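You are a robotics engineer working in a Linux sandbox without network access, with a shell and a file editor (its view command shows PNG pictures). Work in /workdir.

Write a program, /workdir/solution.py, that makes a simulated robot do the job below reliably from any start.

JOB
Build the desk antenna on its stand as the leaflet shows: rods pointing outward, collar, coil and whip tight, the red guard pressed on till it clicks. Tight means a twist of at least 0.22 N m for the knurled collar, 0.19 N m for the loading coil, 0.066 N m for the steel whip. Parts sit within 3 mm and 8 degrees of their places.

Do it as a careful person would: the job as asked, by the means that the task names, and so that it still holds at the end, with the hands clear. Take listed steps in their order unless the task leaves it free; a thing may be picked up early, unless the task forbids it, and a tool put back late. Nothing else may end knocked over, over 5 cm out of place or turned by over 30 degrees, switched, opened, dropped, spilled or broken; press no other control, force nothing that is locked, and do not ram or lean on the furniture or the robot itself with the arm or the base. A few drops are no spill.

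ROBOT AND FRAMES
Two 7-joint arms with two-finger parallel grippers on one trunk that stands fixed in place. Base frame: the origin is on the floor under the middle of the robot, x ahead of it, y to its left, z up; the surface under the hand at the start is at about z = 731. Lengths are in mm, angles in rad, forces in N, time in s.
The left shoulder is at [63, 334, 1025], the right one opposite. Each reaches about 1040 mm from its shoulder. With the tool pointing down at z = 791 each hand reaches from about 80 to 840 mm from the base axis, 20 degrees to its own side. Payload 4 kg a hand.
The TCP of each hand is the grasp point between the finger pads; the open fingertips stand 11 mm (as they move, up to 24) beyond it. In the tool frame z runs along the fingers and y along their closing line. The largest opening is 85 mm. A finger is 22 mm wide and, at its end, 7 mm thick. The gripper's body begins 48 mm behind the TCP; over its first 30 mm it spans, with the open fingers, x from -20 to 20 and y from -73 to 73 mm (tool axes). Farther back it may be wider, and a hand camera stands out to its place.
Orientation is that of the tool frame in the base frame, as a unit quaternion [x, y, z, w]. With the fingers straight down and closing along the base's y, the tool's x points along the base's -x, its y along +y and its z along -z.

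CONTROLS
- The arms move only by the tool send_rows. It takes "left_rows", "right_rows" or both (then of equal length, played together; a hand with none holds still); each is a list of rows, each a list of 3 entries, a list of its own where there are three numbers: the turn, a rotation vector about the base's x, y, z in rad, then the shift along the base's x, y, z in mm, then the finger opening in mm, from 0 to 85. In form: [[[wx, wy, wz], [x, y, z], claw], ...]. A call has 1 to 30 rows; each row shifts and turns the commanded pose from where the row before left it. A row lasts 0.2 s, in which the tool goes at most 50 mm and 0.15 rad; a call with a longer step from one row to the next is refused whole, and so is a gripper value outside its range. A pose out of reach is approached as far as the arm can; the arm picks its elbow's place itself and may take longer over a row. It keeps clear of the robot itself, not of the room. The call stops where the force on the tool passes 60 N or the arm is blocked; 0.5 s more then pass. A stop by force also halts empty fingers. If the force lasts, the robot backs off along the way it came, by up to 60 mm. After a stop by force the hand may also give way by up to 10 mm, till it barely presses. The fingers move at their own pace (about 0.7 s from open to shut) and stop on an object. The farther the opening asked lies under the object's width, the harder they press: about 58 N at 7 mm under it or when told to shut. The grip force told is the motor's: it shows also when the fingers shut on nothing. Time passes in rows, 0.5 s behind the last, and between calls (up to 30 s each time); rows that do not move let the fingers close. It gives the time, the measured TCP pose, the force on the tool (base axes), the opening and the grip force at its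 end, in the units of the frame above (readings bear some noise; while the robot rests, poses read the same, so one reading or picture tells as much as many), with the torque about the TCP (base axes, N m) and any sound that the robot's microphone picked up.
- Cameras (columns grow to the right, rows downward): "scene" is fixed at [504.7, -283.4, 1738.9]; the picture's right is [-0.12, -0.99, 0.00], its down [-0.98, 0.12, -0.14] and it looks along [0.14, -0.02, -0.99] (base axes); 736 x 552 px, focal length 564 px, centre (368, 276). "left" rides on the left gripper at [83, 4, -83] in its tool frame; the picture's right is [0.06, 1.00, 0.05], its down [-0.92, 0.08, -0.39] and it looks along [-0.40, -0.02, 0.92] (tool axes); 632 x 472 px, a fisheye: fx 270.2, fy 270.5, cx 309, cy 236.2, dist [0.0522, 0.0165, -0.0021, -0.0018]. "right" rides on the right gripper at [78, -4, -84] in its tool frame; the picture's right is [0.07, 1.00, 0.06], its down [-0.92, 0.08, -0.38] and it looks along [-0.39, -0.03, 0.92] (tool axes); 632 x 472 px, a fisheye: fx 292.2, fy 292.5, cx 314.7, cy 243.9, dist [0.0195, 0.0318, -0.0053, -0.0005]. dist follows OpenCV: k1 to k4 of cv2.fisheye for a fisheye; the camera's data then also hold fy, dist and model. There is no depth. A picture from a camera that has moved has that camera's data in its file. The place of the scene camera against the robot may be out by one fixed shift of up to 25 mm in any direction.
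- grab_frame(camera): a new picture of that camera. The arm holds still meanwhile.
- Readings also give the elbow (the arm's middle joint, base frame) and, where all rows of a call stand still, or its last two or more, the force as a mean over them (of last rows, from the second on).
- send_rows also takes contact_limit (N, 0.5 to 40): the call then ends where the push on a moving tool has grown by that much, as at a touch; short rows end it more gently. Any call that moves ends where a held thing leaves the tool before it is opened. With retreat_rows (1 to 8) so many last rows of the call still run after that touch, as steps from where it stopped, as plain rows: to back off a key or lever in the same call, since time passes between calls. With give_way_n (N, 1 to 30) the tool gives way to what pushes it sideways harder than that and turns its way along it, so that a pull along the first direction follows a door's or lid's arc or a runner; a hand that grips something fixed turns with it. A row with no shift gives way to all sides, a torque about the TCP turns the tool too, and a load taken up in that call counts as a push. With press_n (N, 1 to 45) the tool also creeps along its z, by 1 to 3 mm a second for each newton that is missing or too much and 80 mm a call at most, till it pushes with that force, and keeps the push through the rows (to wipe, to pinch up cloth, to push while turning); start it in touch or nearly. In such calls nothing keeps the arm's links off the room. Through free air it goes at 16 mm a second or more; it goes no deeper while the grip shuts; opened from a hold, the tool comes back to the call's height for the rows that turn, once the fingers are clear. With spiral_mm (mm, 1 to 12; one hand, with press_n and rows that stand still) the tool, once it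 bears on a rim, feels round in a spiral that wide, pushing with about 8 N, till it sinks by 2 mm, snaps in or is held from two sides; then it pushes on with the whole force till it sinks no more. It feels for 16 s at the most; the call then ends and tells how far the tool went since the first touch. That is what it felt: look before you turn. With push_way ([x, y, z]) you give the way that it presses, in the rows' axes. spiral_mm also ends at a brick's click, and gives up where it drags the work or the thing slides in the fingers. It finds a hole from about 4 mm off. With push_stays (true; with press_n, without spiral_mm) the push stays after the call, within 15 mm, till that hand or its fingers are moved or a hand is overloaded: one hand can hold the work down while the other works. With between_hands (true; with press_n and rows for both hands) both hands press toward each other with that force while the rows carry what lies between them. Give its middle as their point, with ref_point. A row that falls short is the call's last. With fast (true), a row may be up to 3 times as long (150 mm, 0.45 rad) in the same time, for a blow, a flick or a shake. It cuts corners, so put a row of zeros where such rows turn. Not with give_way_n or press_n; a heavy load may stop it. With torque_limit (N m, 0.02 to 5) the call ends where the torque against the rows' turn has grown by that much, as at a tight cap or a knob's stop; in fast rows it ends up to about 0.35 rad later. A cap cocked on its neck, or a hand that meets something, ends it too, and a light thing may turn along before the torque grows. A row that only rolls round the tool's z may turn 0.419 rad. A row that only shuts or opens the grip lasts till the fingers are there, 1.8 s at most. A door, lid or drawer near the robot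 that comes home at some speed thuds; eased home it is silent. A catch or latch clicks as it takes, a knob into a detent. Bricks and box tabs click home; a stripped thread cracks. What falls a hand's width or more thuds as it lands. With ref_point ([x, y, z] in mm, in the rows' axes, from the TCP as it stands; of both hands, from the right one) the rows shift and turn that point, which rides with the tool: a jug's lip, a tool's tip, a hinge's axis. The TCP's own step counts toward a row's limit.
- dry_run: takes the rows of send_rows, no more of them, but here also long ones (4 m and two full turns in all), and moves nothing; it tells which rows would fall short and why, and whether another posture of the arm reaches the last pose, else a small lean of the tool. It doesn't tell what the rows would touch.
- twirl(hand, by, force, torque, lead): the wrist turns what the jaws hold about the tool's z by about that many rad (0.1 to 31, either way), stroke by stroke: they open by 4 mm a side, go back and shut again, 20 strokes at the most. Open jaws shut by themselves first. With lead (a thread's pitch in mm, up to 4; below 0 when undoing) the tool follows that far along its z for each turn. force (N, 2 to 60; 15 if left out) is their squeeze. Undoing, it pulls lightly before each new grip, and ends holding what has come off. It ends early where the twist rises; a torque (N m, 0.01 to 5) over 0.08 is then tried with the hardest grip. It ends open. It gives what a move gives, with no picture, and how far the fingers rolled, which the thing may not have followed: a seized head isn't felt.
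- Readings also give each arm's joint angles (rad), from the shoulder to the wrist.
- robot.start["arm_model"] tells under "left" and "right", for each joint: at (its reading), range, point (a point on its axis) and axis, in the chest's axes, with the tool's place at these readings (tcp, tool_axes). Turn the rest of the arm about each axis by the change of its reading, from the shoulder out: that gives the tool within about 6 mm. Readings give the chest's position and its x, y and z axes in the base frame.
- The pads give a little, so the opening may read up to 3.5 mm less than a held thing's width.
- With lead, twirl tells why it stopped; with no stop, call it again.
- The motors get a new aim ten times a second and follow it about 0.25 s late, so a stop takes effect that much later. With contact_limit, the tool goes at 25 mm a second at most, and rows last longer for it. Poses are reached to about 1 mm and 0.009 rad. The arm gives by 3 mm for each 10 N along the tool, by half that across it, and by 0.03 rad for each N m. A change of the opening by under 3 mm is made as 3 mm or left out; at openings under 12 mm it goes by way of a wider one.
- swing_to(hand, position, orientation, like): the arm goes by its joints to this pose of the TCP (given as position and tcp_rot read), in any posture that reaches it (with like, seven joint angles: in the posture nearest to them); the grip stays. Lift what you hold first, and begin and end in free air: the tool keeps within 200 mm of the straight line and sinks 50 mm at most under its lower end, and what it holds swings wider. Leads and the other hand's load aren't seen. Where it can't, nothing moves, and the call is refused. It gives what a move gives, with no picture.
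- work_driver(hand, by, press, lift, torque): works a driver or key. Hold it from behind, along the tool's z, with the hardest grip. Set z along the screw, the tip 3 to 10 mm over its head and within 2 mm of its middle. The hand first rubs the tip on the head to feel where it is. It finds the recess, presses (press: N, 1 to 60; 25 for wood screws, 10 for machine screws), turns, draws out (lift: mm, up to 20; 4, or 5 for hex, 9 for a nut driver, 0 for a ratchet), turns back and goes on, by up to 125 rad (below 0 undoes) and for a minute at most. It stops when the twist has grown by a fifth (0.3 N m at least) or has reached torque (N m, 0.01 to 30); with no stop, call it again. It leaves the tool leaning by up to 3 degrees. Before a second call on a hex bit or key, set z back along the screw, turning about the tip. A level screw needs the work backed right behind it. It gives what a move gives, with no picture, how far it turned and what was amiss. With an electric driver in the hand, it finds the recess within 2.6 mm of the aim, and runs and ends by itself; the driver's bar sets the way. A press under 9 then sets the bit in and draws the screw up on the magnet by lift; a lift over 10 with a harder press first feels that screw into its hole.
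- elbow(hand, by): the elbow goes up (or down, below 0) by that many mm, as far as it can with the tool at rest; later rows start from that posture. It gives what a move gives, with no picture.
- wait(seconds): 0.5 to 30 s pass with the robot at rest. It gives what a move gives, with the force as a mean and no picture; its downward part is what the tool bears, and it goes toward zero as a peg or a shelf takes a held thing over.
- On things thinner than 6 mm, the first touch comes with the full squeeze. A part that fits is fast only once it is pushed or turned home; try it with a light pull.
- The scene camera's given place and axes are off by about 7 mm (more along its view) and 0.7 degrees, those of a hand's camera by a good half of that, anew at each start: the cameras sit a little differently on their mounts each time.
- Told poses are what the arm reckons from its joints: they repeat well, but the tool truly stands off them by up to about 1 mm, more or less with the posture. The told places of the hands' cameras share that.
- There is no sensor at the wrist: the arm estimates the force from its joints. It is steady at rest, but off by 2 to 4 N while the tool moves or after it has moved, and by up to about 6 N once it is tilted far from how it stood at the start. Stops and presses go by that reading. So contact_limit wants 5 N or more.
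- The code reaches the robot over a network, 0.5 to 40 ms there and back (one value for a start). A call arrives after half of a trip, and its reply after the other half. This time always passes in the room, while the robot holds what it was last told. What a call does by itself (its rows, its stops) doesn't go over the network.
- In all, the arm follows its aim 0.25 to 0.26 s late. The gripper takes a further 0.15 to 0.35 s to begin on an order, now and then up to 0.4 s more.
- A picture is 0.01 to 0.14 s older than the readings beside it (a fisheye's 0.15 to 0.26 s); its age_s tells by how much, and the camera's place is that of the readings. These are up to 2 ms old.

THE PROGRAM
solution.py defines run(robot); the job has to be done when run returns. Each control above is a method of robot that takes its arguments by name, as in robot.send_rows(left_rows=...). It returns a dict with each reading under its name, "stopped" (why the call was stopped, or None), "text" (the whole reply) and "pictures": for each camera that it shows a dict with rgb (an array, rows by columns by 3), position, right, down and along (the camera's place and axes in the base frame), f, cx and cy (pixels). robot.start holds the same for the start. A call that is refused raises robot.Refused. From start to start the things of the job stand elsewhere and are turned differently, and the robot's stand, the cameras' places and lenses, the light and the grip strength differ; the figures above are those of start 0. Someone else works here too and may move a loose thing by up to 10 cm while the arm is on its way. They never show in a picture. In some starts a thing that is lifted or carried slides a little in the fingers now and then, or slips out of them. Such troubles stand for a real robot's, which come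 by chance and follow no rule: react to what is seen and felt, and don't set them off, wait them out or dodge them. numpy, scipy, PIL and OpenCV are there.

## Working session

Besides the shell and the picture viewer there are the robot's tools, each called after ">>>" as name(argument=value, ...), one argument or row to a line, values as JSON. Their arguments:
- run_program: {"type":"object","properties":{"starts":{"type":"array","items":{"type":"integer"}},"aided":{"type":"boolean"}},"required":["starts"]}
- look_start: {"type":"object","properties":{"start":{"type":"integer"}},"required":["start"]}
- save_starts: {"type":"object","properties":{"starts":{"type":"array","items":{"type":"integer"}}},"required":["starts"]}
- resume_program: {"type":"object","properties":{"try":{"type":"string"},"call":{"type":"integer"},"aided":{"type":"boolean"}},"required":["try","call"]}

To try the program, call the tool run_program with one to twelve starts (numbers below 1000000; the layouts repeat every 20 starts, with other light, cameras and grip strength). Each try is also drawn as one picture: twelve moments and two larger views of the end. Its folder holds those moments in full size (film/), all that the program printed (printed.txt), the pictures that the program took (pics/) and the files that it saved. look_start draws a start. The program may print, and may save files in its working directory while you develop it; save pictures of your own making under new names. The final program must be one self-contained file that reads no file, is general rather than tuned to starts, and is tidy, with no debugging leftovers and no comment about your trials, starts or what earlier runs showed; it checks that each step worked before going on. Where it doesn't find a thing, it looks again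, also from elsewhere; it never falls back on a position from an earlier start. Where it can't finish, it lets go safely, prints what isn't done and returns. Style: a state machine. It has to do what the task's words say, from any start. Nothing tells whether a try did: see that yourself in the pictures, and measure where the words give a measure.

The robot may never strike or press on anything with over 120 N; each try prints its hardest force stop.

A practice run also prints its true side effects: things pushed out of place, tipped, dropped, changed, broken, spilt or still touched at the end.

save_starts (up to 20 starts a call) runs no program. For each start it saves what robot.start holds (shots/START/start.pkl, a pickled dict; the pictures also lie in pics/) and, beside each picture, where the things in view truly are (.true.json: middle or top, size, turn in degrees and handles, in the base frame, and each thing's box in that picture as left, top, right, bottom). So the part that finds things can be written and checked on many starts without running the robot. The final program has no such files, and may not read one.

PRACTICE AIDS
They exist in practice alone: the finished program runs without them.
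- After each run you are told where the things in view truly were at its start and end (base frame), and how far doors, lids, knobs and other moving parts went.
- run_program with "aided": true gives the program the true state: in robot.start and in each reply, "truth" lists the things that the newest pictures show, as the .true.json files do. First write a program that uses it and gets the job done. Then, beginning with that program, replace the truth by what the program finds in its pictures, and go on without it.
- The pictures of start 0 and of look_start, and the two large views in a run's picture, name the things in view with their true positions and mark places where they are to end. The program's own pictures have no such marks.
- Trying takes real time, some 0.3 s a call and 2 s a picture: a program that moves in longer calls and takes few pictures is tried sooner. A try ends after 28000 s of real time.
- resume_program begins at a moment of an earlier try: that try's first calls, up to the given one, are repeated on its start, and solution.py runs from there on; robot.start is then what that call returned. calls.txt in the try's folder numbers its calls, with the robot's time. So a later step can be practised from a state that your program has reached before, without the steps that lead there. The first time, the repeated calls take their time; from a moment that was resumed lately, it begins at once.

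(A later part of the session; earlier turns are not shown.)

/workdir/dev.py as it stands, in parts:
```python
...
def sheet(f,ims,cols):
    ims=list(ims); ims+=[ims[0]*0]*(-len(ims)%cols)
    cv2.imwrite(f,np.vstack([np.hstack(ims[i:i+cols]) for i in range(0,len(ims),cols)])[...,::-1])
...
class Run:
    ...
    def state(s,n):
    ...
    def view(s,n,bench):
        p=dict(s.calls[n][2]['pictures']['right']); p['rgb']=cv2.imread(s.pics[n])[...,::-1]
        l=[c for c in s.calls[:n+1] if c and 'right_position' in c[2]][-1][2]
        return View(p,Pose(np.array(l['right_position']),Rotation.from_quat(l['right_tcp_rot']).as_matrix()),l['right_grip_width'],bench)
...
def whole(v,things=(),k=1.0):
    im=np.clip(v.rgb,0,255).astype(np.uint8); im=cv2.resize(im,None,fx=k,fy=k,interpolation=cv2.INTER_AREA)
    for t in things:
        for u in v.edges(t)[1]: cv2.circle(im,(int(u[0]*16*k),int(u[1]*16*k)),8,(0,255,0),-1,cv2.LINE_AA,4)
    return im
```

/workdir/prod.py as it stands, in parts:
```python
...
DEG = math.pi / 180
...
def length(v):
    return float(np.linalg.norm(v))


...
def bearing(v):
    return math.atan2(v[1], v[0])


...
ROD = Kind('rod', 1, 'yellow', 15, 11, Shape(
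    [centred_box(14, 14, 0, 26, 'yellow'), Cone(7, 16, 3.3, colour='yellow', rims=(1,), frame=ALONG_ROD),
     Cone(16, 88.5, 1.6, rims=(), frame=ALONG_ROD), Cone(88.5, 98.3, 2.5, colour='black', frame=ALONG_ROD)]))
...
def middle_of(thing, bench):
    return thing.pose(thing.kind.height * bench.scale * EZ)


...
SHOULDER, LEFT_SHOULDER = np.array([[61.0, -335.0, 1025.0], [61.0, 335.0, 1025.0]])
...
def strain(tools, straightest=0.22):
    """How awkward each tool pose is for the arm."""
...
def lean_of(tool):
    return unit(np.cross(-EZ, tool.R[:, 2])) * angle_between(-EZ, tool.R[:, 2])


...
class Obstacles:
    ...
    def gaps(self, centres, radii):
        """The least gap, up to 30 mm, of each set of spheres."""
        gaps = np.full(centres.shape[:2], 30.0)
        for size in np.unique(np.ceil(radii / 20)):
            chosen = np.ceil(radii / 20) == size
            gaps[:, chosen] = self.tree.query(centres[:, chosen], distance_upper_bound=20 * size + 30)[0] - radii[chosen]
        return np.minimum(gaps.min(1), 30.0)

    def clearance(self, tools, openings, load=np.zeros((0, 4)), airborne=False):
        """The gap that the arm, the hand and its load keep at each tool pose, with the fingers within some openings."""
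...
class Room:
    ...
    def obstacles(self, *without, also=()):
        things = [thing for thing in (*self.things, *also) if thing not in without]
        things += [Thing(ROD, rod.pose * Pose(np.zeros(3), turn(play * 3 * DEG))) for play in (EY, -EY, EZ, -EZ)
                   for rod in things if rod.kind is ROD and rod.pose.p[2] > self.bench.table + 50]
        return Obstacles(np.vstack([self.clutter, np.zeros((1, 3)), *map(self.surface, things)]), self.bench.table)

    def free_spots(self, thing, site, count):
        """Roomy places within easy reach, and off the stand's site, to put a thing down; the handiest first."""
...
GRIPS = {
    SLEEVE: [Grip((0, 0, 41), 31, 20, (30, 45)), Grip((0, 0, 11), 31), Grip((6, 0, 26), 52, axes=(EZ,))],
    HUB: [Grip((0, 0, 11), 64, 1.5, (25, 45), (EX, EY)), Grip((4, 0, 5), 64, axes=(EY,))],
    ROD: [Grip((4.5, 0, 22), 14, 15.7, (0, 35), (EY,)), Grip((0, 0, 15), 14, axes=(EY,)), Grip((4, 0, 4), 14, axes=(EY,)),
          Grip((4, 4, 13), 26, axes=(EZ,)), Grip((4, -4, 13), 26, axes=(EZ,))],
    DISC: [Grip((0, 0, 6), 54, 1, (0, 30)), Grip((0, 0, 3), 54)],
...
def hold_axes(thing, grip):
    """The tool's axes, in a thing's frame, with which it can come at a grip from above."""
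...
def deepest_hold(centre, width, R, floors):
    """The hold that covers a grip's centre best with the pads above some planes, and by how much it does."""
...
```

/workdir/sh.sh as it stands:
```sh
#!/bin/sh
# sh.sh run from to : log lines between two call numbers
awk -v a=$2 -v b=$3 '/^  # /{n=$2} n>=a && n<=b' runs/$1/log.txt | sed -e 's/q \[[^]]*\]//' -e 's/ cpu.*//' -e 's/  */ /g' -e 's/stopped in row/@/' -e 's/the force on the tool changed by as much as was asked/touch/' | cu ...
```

```bash
cd /workdir && cat src/g_room.py
```

```text
# ---------------------------------------------------------------- keeping clear

def spheres(boxes, margin):
    """Rows of x, y, z and radius that fill boxes, with their corners."""
    rows = []
    for box in boxes:
        radius = (box.high - box.low).min() / 2
        ticks = [np.linspace(low + radius, high - radius, math.ceil((high - low) / radius - 1.01))
                 for low, high in zip(box.low, box.high)]
        rows += [[*centre, radius + margin] for centre in itertools.product(*ticks)]
        rows += [[*corner, margin] for corner in box.lattice((), 1)]
    return np.array(rows)


HAND_BODY = np.vstack([
    spheres([Box([-19, -70, -86], [19, 70, -48])], 1.0),
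    spheres([Box([-55, -18, -125], [-30, 18, -85]), Box([62, -16, -140], [100, 16, -82]),
             Box([38, -47, -172], [78, 47, -138])], 5.0),
    [[0, 0, -115, 48], [0, 0, -150, 52], *([0, 0, -z, 60] for z in (190, 230, 270, 310))]])


class Obstacles:
    def __init__(self, points, table):
        self.tree, self.table = cKDTree(points), table

    def mirrored(self, more=np.zeros((0, 3))):
        """The obstacles, with some more points, as the left arm has them."""
        return Obstacles(np.vstack([self.tree.data, more]) * [1, -1, 1], self.table)

    def gaps(self, centres, radii):
        """The least gap, up to 30 mm, of each set of spheres."""
        gaps = np.full(centres.shape[:2], 30.0)
        for size in np.unique(np.ceil(radii / 20)):
            chosen = np.ceil(radii / 20) == size
            gaps[:, chosen] = self.tree.query(centres[:, chosen], distance_upper_bound=20 * size + 30)[0] - radii[chosen]
        return np.minimum(gaps.min(1), 30.0)

    def clearance(self, tools, openings, load=np.zeros((0, 4)), airborne=False):
        """The gap that the arm, the hand and its load keep at each tool pose, with the fingers within some openings."""
        p, R = stacked(tools)
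        openings = np.linspace(np.min(openings), np.max(openings), 1 + math.ceil((np.ptp(openings) - 2) / 30))
        balls = np.vstack([HAND_BODY, *(spheres(finger_boxes(opening), 0.5) for opening in openings), load])
        centres = p[:, None] + balls[:, :3] @ R.transpose(0, 2, 1)
        wrists = p - WRIST_TO_TCP * R[:, :, 2]
        elbows, _, unlikely = postures(tools)
        swings = np.clip(unlikely.argmin(0) + [[-1], [2]], 0, len(elbows) - 1)
        forearm = np.stack([wrists + t * (elbow - wrists) for elbow in elbows[swings, range(len(p))] for t in (0.2, 0.4, 0.6)], 1)
        heights = (centres[..., 2] - balls[:, 3] - self.table)[:, :None if airborne else len(HAND_BODY)]
        return np.min([self.gaps(centres, balls[:, 3]), self.gaps(forearm, np.full(6, 60.0)), heights.min(1)], 0)


class Room:
    """What stands on the table: the known things, and a height map of everything else."""
    CELL = 4.0

    def __init__(self, bench):
        self.bench, self.things = bench, []
        self.grid = np.dstack(np.meshgrid(np.arange(100, 1200, self.CELL), np.arange(-1200, 450, self.CELL), indexing='ij'))
        self.bare = np.zeros(self.grid.shape[:2], bool)
        self.clutter = np.zeros((0, 3))

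    def surface(self, thing):
        return thing.pose(thing.kind.shape.hull * self.bench.scale)

    def at_height(self, cells, height):
        return np.column_stack([self.grid[cells], np.zeros(cells.sum()) + self.bench.table + height])

    def distance_to(self, points):
        """How far each cell is from the nearest of some points, seen from above."""
        free = np.ones(self.bare.shape, np.uint8)
        cells = np.round((points[:, :2] - self.grid[0, 0]) / self.CELL).astype(int)
        free[tuple(np.clip(cells, 0, np.array(free.shape) - 1).T)] = 0
        return self.CELL * cv2.distanceTransform(free, cv2.DIST_L2, 5)

    def carve(self, views):
        """Maps the unknown things: space is free where some picture shows bare table through it."""
        def hidden(cells, height):
            cells = cells.copy()
            for view in views:
                if cells.any():
                    cells[cells] = sample(view.bare, view.project(self.at_height(cells, height))) == 0
            return cells

        taken = hidden(np.ones_like(self.bare), 2)
        known = np.vstack([self.surface(thing)[thing.kind.shape.hull[:, 0] < thing.kind.size + 6] for thing in self.things])
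        taken = ndimage.binary_opening(taken & (self.distance_to(known) > 10), np.ones((3, 3)), border_value=1)
        self.bare = ~taken
        taken = ndimage.binary_erosion(taken, border_value=1)
        taken &= ~np.logical_and.accumulate(taken, 0)            # the floor before the table's edge
        limit = self.height_limit(taken, views)
        layers = []
        for height in np.arange(4, 330, 6.0):
            above = hidden(taken, height + 14) & (limit > height + 6)
            layers.append(self.at_height(taken & ~(above & ndimage.binary_erosion(taken, border_value=1)), height))
            taken = above
        self.clutter = np.vstack(layers)

    def height_limit(self, taken, views):
        """Things on the table are low, but for the white leaflets that lean back at its far side."""
        back = np.logical_and.accumulate(taken[::-1], 0)[::-1]
        depth = self.CELL * np.cumsum(back, 0)
        points = self.at_height(back, 10)
        light, seen = np.zeros((2, len(points)))
        for view in views:
            pixels = view.project(points)
            weight = sample(view.clear, pixels) * unit(view.camera.p - points)[:, 2] ** 8
            light, seen = light + weight * (sample(view.rgb, pixels).min(1) > 0.6 * TABLE_GREY), seen + weight
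        dark = np.zeros(back.shape, np.float32)
        dark[back] = light < 0.5 * seen
        dark = ndimage.maximum_filter(ndimage.uniform_filter(dark, 7) > 0.6, 9)
        slope = 12 + 1.55 * ndimage.maximum_filter(depth, (1, 11))
        return np.where(back, np.maximum(slope, 105 * dark), 105)

    def obstacles(self, *without, also=()):
        things = [thing for thing in (*self.things, *also) if thing not in without]
        things += [Thing(ROD, rod.pose * Pose(np.zeros(3), turn(play * 3 * DEG))) for play in (EY, -EY, EZ, -EZ)
                   for rod in things if rod.kind is ROD and rod.pose.p[2] > self.bench.table + 50]
        return Obstacles(np.vstack([self.clutter, np.zeros((1, 3)), *map(self.surface, things)]), self.bench.table)

    def free_spots(self, thing, site, count):
        """Roomy places within easy reach, and off the stand's site, to put a thing down; the handiest first."""
        others = np.vstack([self.surface(other) for other in self.things if other is not thing])
        room = np.minimum(self.distance_to(others), self.distance_to(self.at_height(~self.bare, 0)))
        room -= thing.kind.shape.radius
        reach, to_stand, to_thing = (np.linalg.norm(self.grid - p[:2], axis=2) for p in (SHOULDER, site, thing.pose.p))
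        cost = (excess(room, 70, 10) + excess(reach, 560, 690) + excess(reach, 420, 300) + excess(to_stand, 250, 170)
                + to_thing / 100 + to_stand / 200)
        spots = []
        while len(spots) < count and np.isfinite(cost.min()):
            spot = self.grid[np.unravel_index(cost.argmin(), cost.shape)]
            cost[np.linalg.norm(self.grid - spot, axis=2) < 70] = np.inf
            spots.append(np.array([*spot, 0]))
        return spots

    def best_slide(self, stand, loose):
        """A straight slide that brings a stand into the left hand's reach if it is beyond; only loose parts may be in its way."""
        foot, scale, others = stand.pose.p, self.bench.scale, self.obstacles(stand, *loose).tree.data
        if length((foot - LEFT_SHOULDER)[:2]) < 1005:
            return np.zeros(3)
        room = self.distance_to(others) - 60 * scale
        cells = [(foot[:2] + share * (self.grid - foot[:2]) - self.grid[0, 0]) / self.CELL for share in np.linspace(0.2, 1, 12)]
        narrowest = np.min([sample(room, at[..., ::-1]) for at in cells], 0)
        left, right, far = (np.linalg.norm(self.grid - p[:2], axis=2) for p in (LEFT_SHOULDER, SHOULDER, foot))
        cost = (excess(narrowest, 20, 4) + excess(room, 120, 65) + excess(left, 940, 1025) + excess(right, 420, 330)
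                + excess(right, 640, 700) + far / 50 + 3 * (far > 42))
        best = self.grid[np.unravel_index(cost.argmin(), cost.shape)]
        return np.array([*(best - foot[:2]), 0]) * np.isfinite(cost.min())


def routes(start, spin, goal, step):
    """Ways from one tool pose to another, the lowest first: up, across, and down."""
    turns = np.array([[spin, *lean_of(start)], [spin_of(goal), *lean_of(goal)]])
    span = max(712.0, *(length(pose.p - WRIST_TO_TCP * pose.R[:, 2] - SHOULDER) + 0.01 for pose in (start, goal)))
    across = length((goal.p - start.p)[:2])
    climb = goal.p[2] - start.p[2]
    options = [(rise, 0, short) for rise in (0, 30, 70) for short in (130, 210) if rise < climb and short < across]
    options += [(max(climb, 0) + rise, max(-climb, 0) + rise, across) for rise in (0, 25, 55, 90, 130, 180, 240, 310)]
    for first, last, short in options:
        turning_point = goal.p + (start.p - goal.p) * short / (across + 1e-9)
        corners = np.array([start.p, start.p + first * EZ, [*turning_point[:2], start.p[2] + first],
                            [*turning_point[:2], goal.p[2] + last], goal.p + last * EZ, goal.p])
        legs = np.linalg.norm(np.diff(corners, axis=0), axis=1)
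        shares = np.cumsum([0, 0, legs[1], legs[2], legs[3] + 1, 0])
        states = np.hstack([corners, turns[0] + np.outer(shares / shares[-1], turns[1] - turns[0])])
        path = [start]
        for a, b in zip(states, states[1:]):
            count = math.ceil(max(length((b - a)[:3]) / step, length((b - a)[3:]) / 0.11) - 1e-3)
            for state in np.linspace(a, b, count + 1)[1:]:
                path += straight(path[-1], within_reach(Pose(state[:3], hand(state[3], state[4:])), span), 49)
        yield path[1:] or [goal]


def free_way(arm, goal, opening, obstacles, load=np.zeros((0, 4))):
    """The lowest way to a pose that is free and within the arm's reach; it is slow where it is narrow."""
    start, openings = arm.tool, (arm.width, arm.width if len(load) else opening)
    ends = obstacles.clearance([start, goal], openings, load, True) - 0.5

    def needed(pose, margin):
        apart = [length((pose.p - end.p)[:2]) + 40 * length(pose.R - end.R) for end in (start, goal)]
        return min(12 + margin, *(np.minimum(ends, margin) + 0.15 * np.array(apart)))

    def spare(poses, margin):
        gaps = obstacles.clearance(poses, openings, load, True)
        return gaps, min(gap - needed(pose, margin) for gap, pose in zip(gaps, poses))

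    def beside(end, margin):
        """The nearest pose by an end of the way from which the hand can go straight up."""
        for far, way in [(0, 0), *itertools.product((15, 30, 50, 80), range(0, 360, 30))]:
            via = end.shifted(far * level(way * DEG))
            poses = [*straight(end, via, 7), *straight(via, via.shifted(200 * EZ), 7)]
            if spare([within_reach(pose, 730) for pose in poses], margin)[1] >= 0:
                return within_reach(via, 730)
        return end

    def ways(margin):
        step = 32 if len(load) else 48
        yield from routes(start, arm.spin, goal, step)
        first, last = beside(start, margin), beside(goal, margin)
        for route in routes(first, arm.spin, last, step):
            yield [*straight(start, first, step), *route, *straight(last, goal, step)]

    for margin, bend in itertools.product((5, 0.8), (0.25, 0)):
        for path in ways(margin):
            bends = least_bend(*postures([start, *path])[1:])
            if bends.min() < min(bend, 0.8 * bends[0], 0.8 * bends[-1]):
                continue
            gaps, left = spare([start, *path], margin)
            legs = list(zip([start, *path], path, np.minimum(gaps[1:], gaps[:-1]) < 29))
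            narrows = [start, *(pose for a, b, narrow in legs if narrow for pose in straight(a, b, 7, 0.05))]
            if left >= 0 and spare(narrows, margin)[1] >= 0 and arm.can_follow(path):
                return [pose for a, b, narrow in legs for pose in straight(a, b, 17 if narrow else 49)]
    raise NoWay('no free way for the arm')


def move(arm, goal, opening, obstacles, load=np.zeros((0, 4))):
    """Takes an arm to a pose on a free way, and once more if it comes there with its wrist flipped."""
    def go(pose):
        path = free_way(arm, pose, opening, obstacles, load)
        arm.asked = opening
        arm.follow(path, rest=2)

    if not len(load) and arm.asked != opening and obstacles.clearance([arm.tool], (arm.width, opening), airborne=True) > 3:
        arm.grip(opening)
    go(goal)
    if arm.flipped:
        with contextlib.suppress(NoWay):
            go(within_reach(Pose(np.array([*goal.p[:2], obstacles.table + 400]), goal.R)))
            arm.unflip()
        go(goal)


class Helper:
    """The left arm. It waits aside, and presses on the stand's foot so that the stand does not turn along."""
    ASIDE = Pose(np.array([470.0, -440.0, 1080.0]), hand(-10 * DEG, -15 * DEG * EY))
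    PUSH = 30

    def __init__(self, arm, room):
        self.arm, self.room = arm, room
        self.way_back = []

    @property
    def holding(self):
        return bool(self.way_back) and self.arm.force[2] > self.PUSH / 3

    def park(self):
        move(self.arm, self.ASIDE, SHUT, self.room.obstacles().mirrored())

    def approaches(self, stand, obstacles):
        """Ways for the fingertips in under the rods and onto the foot, the best first."""
        scale, options = self.room.bench.scale, []
        for way, lean, roll in itertools.product(range(-60, 151, 6), (50, 60, 70), (0, -30, 30, -60, 60)):
            inward = level(way * DEG)
            R = hand((way + roll) * DEG, lean * DEG * np.cross(inward, EZ))
            corner = R @ [-11, -np.sign(round(R[2, 1], 3)) * 7.5, fingertip(SHUT)]
            over = Pose(stand.pose.p * self.arm.mirror + scale * (22 * EZ - 41 * inward) + 6 * EZ - corner, R)
            options.append([over.shifted(-back * R[:, 2]) for back in range(120, -1, -20)])
        costs = np.maximum(*(strain([poses[i] for poses in options], -0.5) for i in (0, -1)))
        for i in np.flatnonzero(np.isfinite(costs)):
            costs[i] += 2 * excess(obstacles.clearance(options[i], SHUT).min(), 16, 3)
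        return [options[i] for i in np.argsort(costs)[:40:4] if np.isfinite(costs[i])]

    def hold(self, stand):
        arm = self.arm
        other_hand = [stand.pose.p + radius * Cone.ring(radius, 10) + (height + 120 * self.room.bench.scale) * EZ
                      for radius, height in ((35, 0), (55, 35), (80, 65), (110, 100), (110, 130), (110, 170))]
        post = [thing for thing in self.room.things if thing.kind in (STAND, SLEEVE)]
        obstacles = self.room.obstacles(*post).mirrored(np.vstack(other_hand))
        for approach in self.approaches(stand, obstacles):
            with contextlib.suppress(NoWay):
                path = free_way(arm, approach[0], SHUT, obstacles) + approach
                if arm.can_follow(path):
                    self.way_back, arm.asked = [arm.tool, *path][::-1], SHUT
                    arm.follow(path[:-1])
                    arm.settle(path[-1], 1.5)
                    self.press()
                    return

    def press(self):
        """The push leans toward the shoulder, or the stretched arm would shove the stand away."""
        arm = self.arm
        way = unit(0.4 * level(bearing(SHOULDER - arm.tool.p)) - EZ) * arm.mirror
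        for _ in range(3):
            if self.way_back and not self.holding:
                arm.stay(6, press_n=self.PUSH, push_way=way.tolist(), push_stays=True)

    def leave(self):
        arm, path = self.arm, self.way_back
        if path:
            arm.lift_off()
            arm.follow(path[np.argmin([length(pose.p - arm.tool.p) for pose in path]):])
            self.way_back = []
            with contextlib.suppress(NoWay):
                self.park()
```

```bash
cd /workdir && grep -v '^  #' runs/026_start14/log.txt | awk '/call 11[0-9]/{f=1} f' | cut -c1-170 | head -90
```

```text
> carry rod call 118 cpu 54 wall 281
! SLID rod call 120 [ -48.3   12.6 -161.9] t90
rod, carry: the part slipped out of the fingers
> recover rod call 120 cpu 55 wall 283
> search rod call 122 cpu 55 wall 284
   match look_alike rod 0.0
= settle_pose rod 0.52 [ 537.1 -345.2  734.9] [ 0.1  9.9 -1.5]
   match look_alike rod 0.0
= examine True
= search [ 537.1 -345.2  734.9] up [ 0.1  9.9 -1.5] rod[-0.   0.3  0.5] y-123 t90
> choose rod call 140 cpu 62 wall 320
= choose rod [ 673.7 -495.   726.3] mount=True cost 4.8 lean 5>5 open+16
> pick rod call 140 cpu 62 wall 320
   match pick rod 0.52
rod, pick: the part slipped out of the fingers
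> recover rod call 151 cpu 63 wall 335
> search rod call 153 cpu 63 wall 337
= settle_pose rod 0.55 [ 672.5 -505.4  733.1] [-0. 10. -0.]
= examine True
= search [ 672.5 -505.4  733.1] up [-0. 10. -0.] rod[-0.5  1.4  0.1] y-8 t90
> choose rod call 170 cpu 70 wall 364
= choose rod [ 443.6 -626.8  726.3] mount=True cost 5.6 lean 5>5 open+16
> pick rod call 170 cpu 70 wall 364
   match pick rod 0.48
> carry rod call 179 cpu 70 wall 375
= update_hold [ 0.1  0.  -0.2] rod[ 0.4 -0.6 -0.3] y174 t0
= locate_stand True [ 655.  -274.9  726.3] stan[-1.  -0.9  0.2] y-96 t0 hub [ 655.  -274.9  799.6] 174.7 hub[-1.  -0.9 -0.7] y84 t0
> insert rod call 189 cpu 70 wall 385
= lower above 0.2 [ 634.5 -272.8  803.7]
> release rod call 190 cpu 70 wall 389
= release stan[-1.  -0.9  0.2] y-96 t0 hub[-0.  -0.9 -0.7] y85 t1
> check rod call 192 cpu 70 wall 391
= locate_stand True [ 654.5 -274.3  726.3] stan[-1.5 -0.3  0.2] y-96 t0 hub [ 654.5 -274.3  799.6] 174.6 hub[-0.5 -0.3 -0.7] y85 t1
rod: in place
> choose rod call 193 cpu 71 wall 392
= choose rod [ 687.7 -708.6  726.3] mount=True cost 9.2 lean 20>20 open+16
> pick rod call 193 cpu 71 wall 393
   match pick rod 0.5
> carry rod call 202 cpu 71 wall 402
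! SLID rod call 204 [ 0.7 -0.1 -3.6] t1
= update_hold [-0.2  0.  -0.3] rod[-0.7 -1.   4.1] y85 t1
= locate_stand True [ 655.5 -274.4  726.3] stan[-0.5 -0.4  0.2] y-96 t0 hub [ 655.5 -274.4  799.6] 174.9 hub[ 0.5 -0.4 -0.7] y85 t1
> insert rod call 206 cpu 71 wall 410
= lower above 3.8 [ 657.4 -253.7  807.3]
= lower above 3.6 [ 657.5 -253.6  807.1]
= update_hold [-0.2  0.  -0.3] rod[-0.5 -0.8  3.6] y85 t1
> release rod call 209 cpu 71 wall 418
= release stan[-0.5 -0.4  0.2] y-96 t0 rod[ 1.  -0.1  1. ] y175 t3
> check rod call 211 cpu 71 wall 420
= locate_stand True [ 655.6 -274.6  726.3] stan[-0.4 -0.6  0.2] y-96 t0 hub [ 655.6 -274.6  799.6] 173.8 hub[ 0.6 -0.6 -0.7] y84 t3
rod: in place
> choose rod call 212 cpu 72 wall 422
= choose rod [ 537.1 -345.2  734.9] mount=False cost 26.2 lean 65>25 open+16
> pick rod call 212 cpu 79 wall 432
   match pick rod 0.52
> set_down rod call 223 cpu 80 wall 445
! SLID rod call 225 [-25.8  13.6 -69.8] t90
rod, set_down: the part slipped out of the fingers
> recover rod call 225 cpu 80 wall 447
> search rod call 227 cpu 80 wall 449
   match look_alike rod 0.0
= settle_pose rod 0.49 [ 492.1 -394.6  733.1] [ 0. 10. -0.]
   match look_alike rod 0.0
= examine True
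= search [ 492.1 -394.6  733.1] up [ 0. 10. -0.] rod[-0.2  0.   0.1] y-156 t90
> choose rod call 244 cpu 87 wall 476
= choose rod [ 492.1 -394.6  733.1] mount=False cost 24.7 lean 30>60 open+16
> pick rod call 244 cpu 92 wall 483
   match pick rod 0.59
> set_down rod call 258 cpu 92 wall 497
= update_hold [-0.3 -1.1  0. ] rod[-0.5 -0.3 -1. ] y-3 t91
= lower above -0.2 [ 456.5 -421.7  732.9]
> choose rod call 267 cpu 92 wall 512
= choose rod [ 456.5 -421.7  733.1] mount=False cost 4.7 lean 30>60 open+16
> pick rod call 267 cpu 93 wall 513
   match pick rod 0.64
> set_down rod call 282 cpu 93 wall 524
= update_hold [ 0.2  0.  -0.7] rod[-0.3  0.  -0.2] y-105 t0
= lower above -0.4 [ 472.1 -380.3  725.9]
> choose rod call 289 cpu 93 wall 534
= choose rod [ 472.1 -380.3  726.3] mount=True cost 5.0 lean 10>10 open+16
> pick rod call 289 cpu 93 wall 535
   match pick rod 0.59
rod, pick: the part slipped out of the fingers
> recover rod call 300 cpu 93 wall 545
> search rod call 302 cpu 94 wall 546
   match look_alike rod 0.0
= settle_pose rod 0.45 [ 471.6 -379.1  726.3] [-0.  0. 10.]
   match look_alike rod 0.0
= examine True
```

```bash
cd /workdir && cat > t41.py <<'E'
from dev import *
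ims=[]
for name in ('026_start14','026_start18'):
    R=Run(name); n=max(int(os.path.basename(f).split('_')[0]) for f in glob.glob(R.dir+'/snap/*_choose.pkl')); B=R.state(n)
    t=[x for x in B.loose if x.kind is ROD][0]; print(name,n,t.pose.p,t.pose.R[2],bearing(t.pose.R[:,0])/DEG,'reach',length((t.pose.p-SHOULDER)[:2]),'out',bearing(t.pose.p-SHOULDER)/DEG,len(B.shunned))
    k=max(i for i in R.pics if i<=n); v=R.view(k,B.bench); ims.append(whole(v,[t],0.9))
    ob=B.room.obstacles(t); print('gap',ob.tree.query(middle_of(t,B.bench))[0])
    print('spots',B.room.free_spots(t,B.stand.pose.p,5))
    hull=ROD.shape.hull*B.scale; up=t.pose.R[2]
    for g in GRIPS[ROD]:
        H=[deepest_hold(np.array(g.centre)*B.scale,g.width*B.scale,R_,[(up,(hull@up).min()+1.6)]) for R_ in hold_axes(t,g)]
        H=[(h,c) for h,c in H if c>0.5]
        if not H: print(g.centre,'none'); continue
        tools=[t.pose*h for h,c in H]; s=strain(tools); gaps=ob.clearance(tools,g.width*B.scale+8)
        print(g.centre,len(H),'strain ok',np.isfinite(s).sum(),'gap ok',(gaps>0.8).sum(),'both',(np.isfinite(s)&(gaps>0.8)).sum(),'best gap',gaps[np.isfinite(s)].max(),[ (round(length(lean_of(x))/DEG),round(g_,1),round(s_,1)) for x,g_,s_ in zip(tools,gaps,s) if np.isfinite(s_) and g_>0.8][:30:2])
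sheet('v/a.png',ims,2)
E
python3 t41.py | sed 's/np.float64//g'
```

```text
026_start14 531 [ 672.38 -505.7   733.1 ] [ 0.  1. -0.] -7.316602321061207 reach 634.7635498920379 out -15.600273476190914 0
gap 62.597982904034325
spots [array([ 408., -564.,    0.]), array([ 396., -636.,    0.]), array([ 440., -160.,    0.]), array([ 416., -708.,    0.]), array([472., -96.,   0.])]
(4.5, 0, 22) none
(0, 0, 15) none
(4, 0, 4) none
(4, 4, 13) 54 strain ok 21 gap ok 40 both 21 best gap 30.0 [(45, (8.4), (9.8)), (25, (30.0), (5.3)), (15, (30.0), (3.8)), (5, (30.0), (6.2)), (5, (30.0), (8.7)), (15, (30.0), (7.2)), (5, (30.0), (0.0)), (5, (30.0), (0.0)), (15, (30.0), (0.4)), (35, (27.5), (8.8)), (45, (15.1), (8.9))]
(4, -4, 13) 2 strain ok 2 gap ok 2 both 2 best gap 30.0 [(0, (30.0), (7.4))]
026_start18 580 [ 558.21 -487.22  751.66] [ 0.  1. -0.] 24.77202593557504 reach 519.9924856456779 out -17.021409883527987 0
gap 37.8227376862001
spots [array([ 464., -228.,    0.]), array([ 380., -552.,    0.]), array([ 332., -640.,    0.]), array([ 344., -712.,    0.]), array([ 416., -776.,    0.])]
(4.5, 0, 22) none
(0, 0, 15) none
(4, 0, 4) none
(4, 4, 13) 54 strain ok 39 gap ok 27 both 22 best gap 20.552199453368072 [(45, (1.0), (3.4)), (30, (6.6), (9.3)), (20, (8.6), (2.0)), (10, (10.0), (0.6)), (0, (14.2), (0.9)), (10, (20.1), (1.8)), (20, (18.8), (2.7)), (5, (2.8), (0.0)), (5, (12.1), (0.0)), (15, (10.9), (1.6)), (25, (7.0), (7.8))]
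(4, -4, 13) 6 strain ok 6 gap ok 6 both 6 best gap 17.651269258395313 [(5, (11.4), (0.5)), (5, (17.7), (1.4)), (0, (14.2), (0.0))]
```

View /workdir/v/a.png

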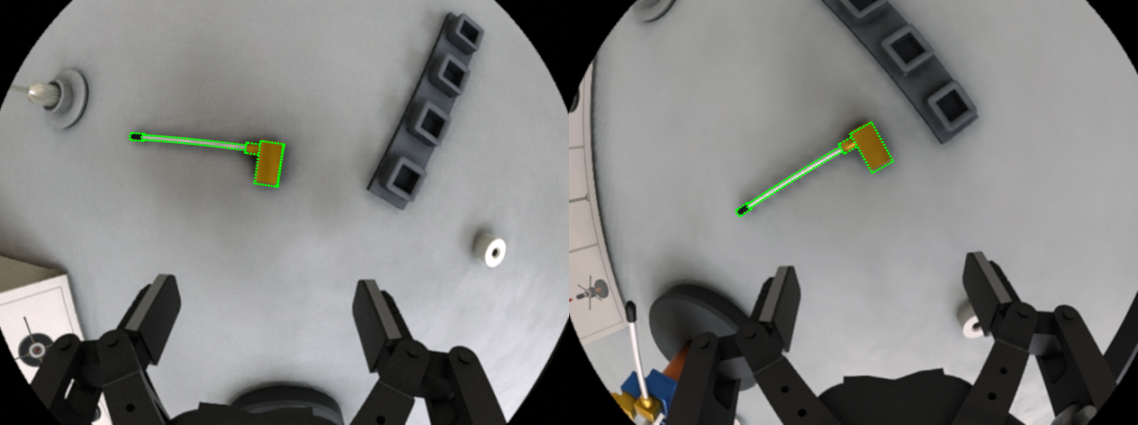

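```bash
cd /workdir && cat t36.py | head -30; W=170 ./sh.sh runs/026_start14 114 121;  W=170 ./sh.sh runs/026_start14 147 152; W=170 ./sh.sh runs/026_start14 296 301
```

```text
from dev import *
import re
from collections import Counter
picks=Counter()
for d in sys.argv[1:]:
    d=d.replace('runs/','').rstrip('/')
    if not os.path.exists(f'runs/{d}/log.txt'): continue
    R=Run(d); L=open(f'runs/{d}/log.txt').read(); inj=[int(x) for x in re.findall(r'INJECTED DROP \w+ call (\d+)',L)]
    for n,c in enumerate(R.calls):
        if c and 'left the tool' in str(c[2].get('stopped')) and not any(abs(n-i)<3 for i in inj):
            B=R.state(n); rows=c[1].get('right_rows'); m=re.search(r'row (\d+)',c[2]['stopped']); i=int(m.group(1)) if m else 0
            prev=[x[2] for x in R.calls[:n] if x and 'right_position' in x[2]][-1]
            h=B.plan.hold; tip=h(fingertip(B.plan.width)*EZ)
            print(d[:3],d[9:],B.part.kind.name,n,f'row {i}/{len(rows)}','steps',[round(length(r[1])) for r in rows[max(0,i-4):i]],f"w {prev['right_grip_width']}/{B.plan.width:.1f} g{prev['right_grip_force']:.0f} ->{c[2]['right_grip_width']} tip {tip.round()} ax {angle_between(-h.R[:,2],EZ)/DEG:.0f}")awk: fatal: cannot open file `runs/runs/026_start14/log.txt' for reading: No such file or directory
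awk: fatal: cannot open file `runs/runs/026_start14/log.txt' for reading: No such file or directory
awk: fatal: cannot open file `runs/runs/026_start14/log.txt' for reading: No such file or directory
```

```bash
cd /workdir && cat src/f_arm.py
```

```text
# ---------------------------------------------------------------- the arm

SHOULDER, LEFT_SHOULDER = np.array([[61.0, -335.0, 1025.0], [61.0, 335.0, 1025.0]])
UPPER_ARM, FOREARM, WRIST_TO_TCP = 420.8, 314.4, 309.5
FINGERS_DOWN = np.diag([1.0, -1.0, -1.0])
OPEN, SHUT = 85.0, 0.0


class Trouble(Exception):
    """A step went wrong and may be tried again."""


class NoWay(Trouble):
    """The arm cannot get to a pose, and has not moved."""


class CannotFinish(Exception):
    """There is no way to go on."""


def stacked(poses):
    return np.array([pose.p for pose in poses]), np.array([pose.R for pose in poses])


def dot(a, b):
    return (a * b).sum(-1)


def postures(tools):
    """The arm at each tool pose, with the elbow swung to many places.

    Gives the elbows, the sizes of the seven joint angles, and how unlikely each posture is:
    the arm keeps its joints near their middles.
    """
    p, R = stacked(tools)
    wrists = p - WRIST_TO_TCP * R[:, :, 2] - SHOULDER
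    span = np.clip(np.linalg.norm(wrists, axis=1, keepdims=True), 245, 734)
    along = (UPPER_ARM ** 2 - FOREARM ** 2 + span ** 2) / (2 * span)
    right, swings = unit(np.cross(wrists, EZ)), np.arange(-60, 91, 15).reshape(-1, 1, 1) * DEG
    out = np.cos(swings) * np.cross(right, unit(wrists)) + np.sin(swings) * right
    elbows = along * unit(wrists) + np.sqrt(UPPER_ARM ** 2 - along ** 2) * out
    link, hinge, cosines = EZ, EY, []
    for following in (unit(elbows), unit(wrists - elbows), R[:, :, 2]):
        across = unit(np.cross(link, following))
        cosines += [dot(hinge, across), dot(link, following)]
        link, hinge = following, across
    joints = np.arccos(np.clip([*cosines, -dot(hinge, R[:, :, 1])], -1, 1))
    effort = (joints ** 2).sum(0)
    return SHOULDER + elbows, joints, effort - effort.min(0)


def least_bend(joints, unlikely):
    """How nearly straight the wrist may be. It may flip over when it passes through there."""
    return np.where(unlikely < 0.8, joints[5], np.inf).min(0)


def excess(value, easy, limit):
    """A cost that grows from 0 at an easy value to 10 at the limit, and is endless beyond."""
    part = np.maximum((value - easy) / (limit - easy), 0)
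    return np.where(part > 1, np.inf, 10 * part ** 2)


def strain(tools, straightest=0.22):
    """How awkward each tool pose is for the arm."""
    p, R = stacked(tools)
    wrists = p - WRIST_TO_TCP * R[:, :, 2]
    span = np.linalg.norm(wrists - SHOULDER, axis=1)
    _, joints, unlikely = postures(tools)
    roll, bend, spin = joints[4:]
    costs = excess(roll, 1.1, 2.5) + excess(bend, 1.7, 1.98) + excess(spin, 1.5, 2.75) + unlikely
    return (costs.min(0) + excess(least_bend(joints, unlikely), 0.6, straightest)
            + excess(span, 680, 729) + excess(span, 360, 280) + excess(wrists[:, 0], 260, 170))


def hand(spin, lean=np.zeros(3)):
    """The tool's axes: fingers down, spun about the vertical, then leant by a rotation vector."""
    return turn(lean) @ turn(spin * EZ) @ FINGERS_DOWN


def lean_of(tool):
    return unit(np.cross(-EZ, tool.R[:, 2])) * angle_between(-EZ, tool.R[:, 2])


def spin_of(tool, near=0.0):
    """The hand's spin, counted so that the wrist's last joint is within half a turn of an angle."""
    middle = bearing(tool.p - WRIST_TO_TCP * tool.R[:, 2] - SHOULDER) + near
    return middle + wrap(bearing(turn(-lean_of(tool)) @ tool.R[:, 0]) - middle)


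def within_reach(pose, span=712.0):
    """The pose, drawn in level toward the shoulder as far as the arm needs."""
    wrist = pose.p - WRIST_TO_TCP * pose.R[:, 2] - SHOULDER
    over = length(wrist[:2]) - math.sqrt(max(span ** 2 - wrist[2] ** 2, 1e4))
    return pose.shifted(-max(over, 0) * level(bearing(wrist)))


def straight(a, b, step, angle=0.13):
    """The poses after a on the straight way to b."""
    swing = turn_vector(b.R @ a.R.T)
    count = max(1, math.ceil(length(b.p - a.p) / step), math.ceil(length(swing) / angle))
    return [Pose(a.p + t * (b.p - a.p), turn(t * swing) @ a.R) for t in np.arange(1, count + 1) / count]


class Arm:
    """One of the robot's arms. The left one is worked through its mirror image, as if it were the right one."""

    def __init__(self, robot, bench, side):
        self.robot, self.bench, self.side, self.reply = robot, bench, side, robot.start
        self.mirror = np.array([1.0, 1.0 if side == 'right' else -1.0, 1.0])
        self.asked = OPEN
        self.strength = 58.0
        self.heard = ''

    def reading(self, name):
        return self.reply[f'{self.side}_{name}']

    @property
    def tool(self):
        axes = Rotation.from_quat(self.reading('tcp_rot')).as_matrix()
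        return Pose(self.mirror * self.reading('position'), axes * np.outer(self.mirror, self.mirror))

    @property
    def spin(self):
        return spin_of(self.tool, self.reading('joint angles')[6])

    @property
    def flipped(self):
        roll, bend = self.reading('joint angles')[4:6]
        return abs(roll) > math.pi / 2 and bend < 0

    @property
    def width(self):
        return self.reading('grip_width')

    @property
    def force(self):
        return self.mirror * self.reading('ft_force')

    def moment(self, axis):
        """The torque on the tool about a vertical axis, in N m."""
        return self.reading('wrist_torque')[2] + np.cross(self.tool.p - axis, self.force)[2] / 1000

    def look(self):
        picture = self.robot.grab_frame(camera=self.side)['pictures'][self.side]
        return View(picture, self.tool, self.width, self.bench)

    def unflip(self):
        """Swings a flipped wrist back, at a pose high over the bench."""
        axes = hand(0, -55 * DEG * EY) * np.outer(self.mirror, self.mirror)
        for like in (self.reading('joint angles'), [0, 0, 0, 1.7, 0, 0.5, 0]):
            with contextlib.suppress(self.robot.Refused):
                self.reply = self.robot.swing_to(hand=self.side, position=(self.mirror * [620, -400, 1200]).tolist(),
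                                                 orientation=Rotation.from_matrix(axes).as_quat().tolist(), like=list(like))

    def rows(self, path):
        return [[(turn_vector(b.R @ a.R.T) * self.mirror * self.mirror[1]).tolist(), ((b.p - a.p) * self.mirror).tolist(),
                 float(self.asked)] for a, b in zip([self.tool, *path], path)]

    def follow(self, path, rest=0, **options):
        """Takes the tool through some poses. Tells whether a limit among the options ended that."""
        path = [pose for a, b in zip([self.tool, *path], path) for pose in straight(a, b, 49.5, 0.148)]
        rows = self.rows([*path, *[path[-1]] * rest])
        for first in range(0, len(rows), 30):
            self.reply = self.robot.send_rows(**{self.side + '_rows': rows[first:first + 30]}, **options)
            self.heard += str(self.reply.get('heard') or '')
            stopped = self.reply['stopped']
            if stopped and 'left the tool' in stopped and self.width < 2:
                raise Trouble('the part slipped out of the fingers')
            if stopped and not options:
                raise Trouble('the arm was stopped: ' + stopped)
            if stopped:
                return True
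        return False

    def can_follow(self, path):
        answer = self.robot.dry_run(**{self.side + '_rows': self.rows(path[::-(len(path) // 30 + 1)][::-1])})
        return self.side + ' hand would fall short' not in answer

    def rise(self, by):
        self.follow([within_reach(pose, 730) for pose in straight(self.tool, self.tool.shifted(by * EZ), 15)], rest=1)

    def shift(self, by, step=25.0, **options):
        return self.follow(straight(self.tool, self.tool.shifted(by), step), **options)

    def give(self):
        """The level shift that eases the sideways force on a tool that presses down."""
        return 0.2 * self.force * [1, 1, 0] * (self.force[2] > 10)

    def lift_off(self):
        """Takes a downward push off, till the tool is clear."""
        clear = self.tool.p[2] + 5
        for _ in range(20):
            if self.tool.p[2] < clear:
                self.shift(self.give() + 6 * EZ, contact_limit=40)

    def stay(self, rows, **options):
        return self.follow([self.tool] * rows, **options)

    def grip(self, opening):
        self.asked = min(max(opening, SHUT), OPEN)
        self.stay(1)

    def squeeze(self, width, force):
        self.grip(width - 7 * force / self.strength)

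    def take(self, width):
        self.grip(SHUT)
        self.strength = max(self.reading('grip_force'), 25)
        if not max(width - 3.5, 2) < self.width < width + 2:
            raise Trouble(f'the fingers shut to {self.width:.0f} mm instead of {width:.0f}')

    def settle(self, goal, within=0.3):
        """Corrects the small errors that the sticking joints leave after a move."""
        for _ in range(7):
            tool = self.tool
            off, swing = goal.p - tool.p, turn_vector(goal.R @ tool.R.T)
            if length(off * [1, 1, 0.4]) < within and length(swing) < within / 35:
                return
            gain = 1.0 if length(off) > 2.5 or length(swing) > 0.03 else 0.65
            self.follow(straight(tool, Pose(tool.p + gain * off, turn(gain * swing) @ tool.R), 20))
        if length(goal.p - self.tool.p) > 3:
            raise Trouble('the arm does not reach its aim')
```

```bash
cd /workdir && W=170 ./sh.sh 026_start14 115 121;  W=170 ./sh.sh 026_start14 148 151; W=170 ./sh.sh 026_start14 297 300; python3 t36.py runs/026* runs/023*
```

```text
 # 115 207.5 1 [ 560.4 -353. 767.2] F [ 0.3 -0.9 0.8] T 0.01 w 29.2 0 
 # 116 208.8 1 [ 560.3 -352.3 767. ] F [-0.8 0.1 1.3] T -0.05 w 13.7 61 
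 # 117 pic
 # 118 210.1 4 [ 560.1 -352.9 812.2] F [ 0.4 -0.5 -0.4] T -0.09 w 13.7 62 | z771 y-105 t0
> carry rod call 118
 # 120 211.6 30 [ 560.4 -352.5 923.1] F [ 0.9 0.5 -0.1] T -0.32 w 0.0 46 @ 4 : the held thing left the tool | z726 y-123 t90
! SLID rod call 120 [ -48.3 12.6 -161.9] t90
rod, carry: the part slipped out of the fingers
> recover rod call 120
 # 121 212.9 1 [ 560.4 -352.4 923.1] F [-0.7 -1.4 0.2] T -0.25 w 30.0 0 
 # 148 259.9 1 [ 679.6 -495.6 766.7] F [ 0.8 -1.5 1.3] T -0.13 w 30.0 0 
 # 149 261.2 1 [ 679.6 -495.6 766.7] F [ 0.8 -1.5 1.3] T -0.13 w 13.7 62 
 # 150 pic
 # 151 262.5 4 [ 679.3 -495.9 811.3] F [-0.4 -0.6 -0.1] T -0.22 w 0.0 48 @ 4 : the held thing left the tool | z726 y-8 t90
rod, pick: the part slipped out of the fingers
> recover rod call 151
 # 297 488.1 1 [ 469.7 -387.1 766.6] F [-0.2 -0.7 0.3] T -0.01 w 29.2 0 
 # 298 489.5 1 [ 469.7 -387. 766.6] F [-1. -0.9 0. ] T -0.15 w 13.7 62 
 # 299 pic
 # 300 490.7 4 [ 469.4 -386.9 810.3] F [0.3 0.1 0.3] T -0.15 w 0.0 47 @ 4 : the held thing left the tool | z726 y-105 t0
rod, pick: the part slipped out of the fingers
> recover rod call 300
026 14 rod 120 row 4/30 steps [29, 29, 29, 29] w 13.7/13.5 g62 ->0.0 tip [ 4.  0. 17.] ax 10
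026 14 rod 151 row 4/4 steps [11, 11, 11, 11] w 13.7/13.5 g63 ->0.0 tip [ 4.  0. 16.] ax 5
026 14 rod 225 row 11/20 steps [5, 5, 5, 5] w 25.5/25.1 g63 ->0.0 tip [ 0.  7. 13.] ax 90
026 14 rod 300 row 4/4 steps [11, 11, 11, 11] w 13.7/13.5 g63 ->0.0 tip [ 4.  0. 17.] ax 10
026 18 sleeve 121 row 4/4 steps [11, 11, 11, 11] w 32.0/31.9 g55 ->0.0 tip [-1. -5. 33.] ax 30
026 18 hub 233 row 4/4 steps [11, 11, 11, 11] w 65.9/65.9 g54 ->37.1 tip [0. 7. 7.] ax 30
026 18 rod 310 row 4/30 steps [29, 29, 29, 8] w 14.4/14.4 g55 ->0.0 tip [ 4.  0. 18.] ax 10
026 8 sleeve 133 row 4/4 steps [11, 11, 11, 11] w 28.4/28.5 g50 ->0.0 tip [ 0. -6. 28.] ax 30
026 8 rod 204 row 9/30 steps [9, 9, 9, 9] w 13.0/12.9 g50 ->0.0 tip [ 3.  0. 16.] ax 10
023 1 whip 534 row 17/27 steps [22, 23, 23, 23] w 17.3/17.1 g50 ->0.0 tip [ 2. -3. 16.] ax 20
023 1 whip 602 row 5/30 steps [28, 28, 28, 28] w 16.7/17.1 g50 ->0.0 tip [ 2.  0. 19.] ax 35
023 1 whip 630 row 6/26 steps [10, 10, 10, 17] w 4.8/4.9 g47 ->0.0 tip [ 4.  1. 80.] ax 50
023 1 whip 659 row 27/30 steps [25, 25, 25, 25] w 16.7/17.1 g50 ->0.0 tip [ 2.  0. 19.] ax 35
023 10 rod 171 row 9/26 steps [19, 19, 19, 19] w 14.1/13.8 g81 ->0.0 tip [-3.  0. 21.] ax 30
023 5 coil 417 row 17/30 steps [3, 3, 3, 3] w 23.9/24.0 g30 ->0.0 tip [-6.  0. 16.] ax 65
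023 8 coil 499 row 24/30 steps [1, 1, 1, 1] w 24.1/23.6 g50 ->0.0 tip [-3.  0. 15.] ax 50
```

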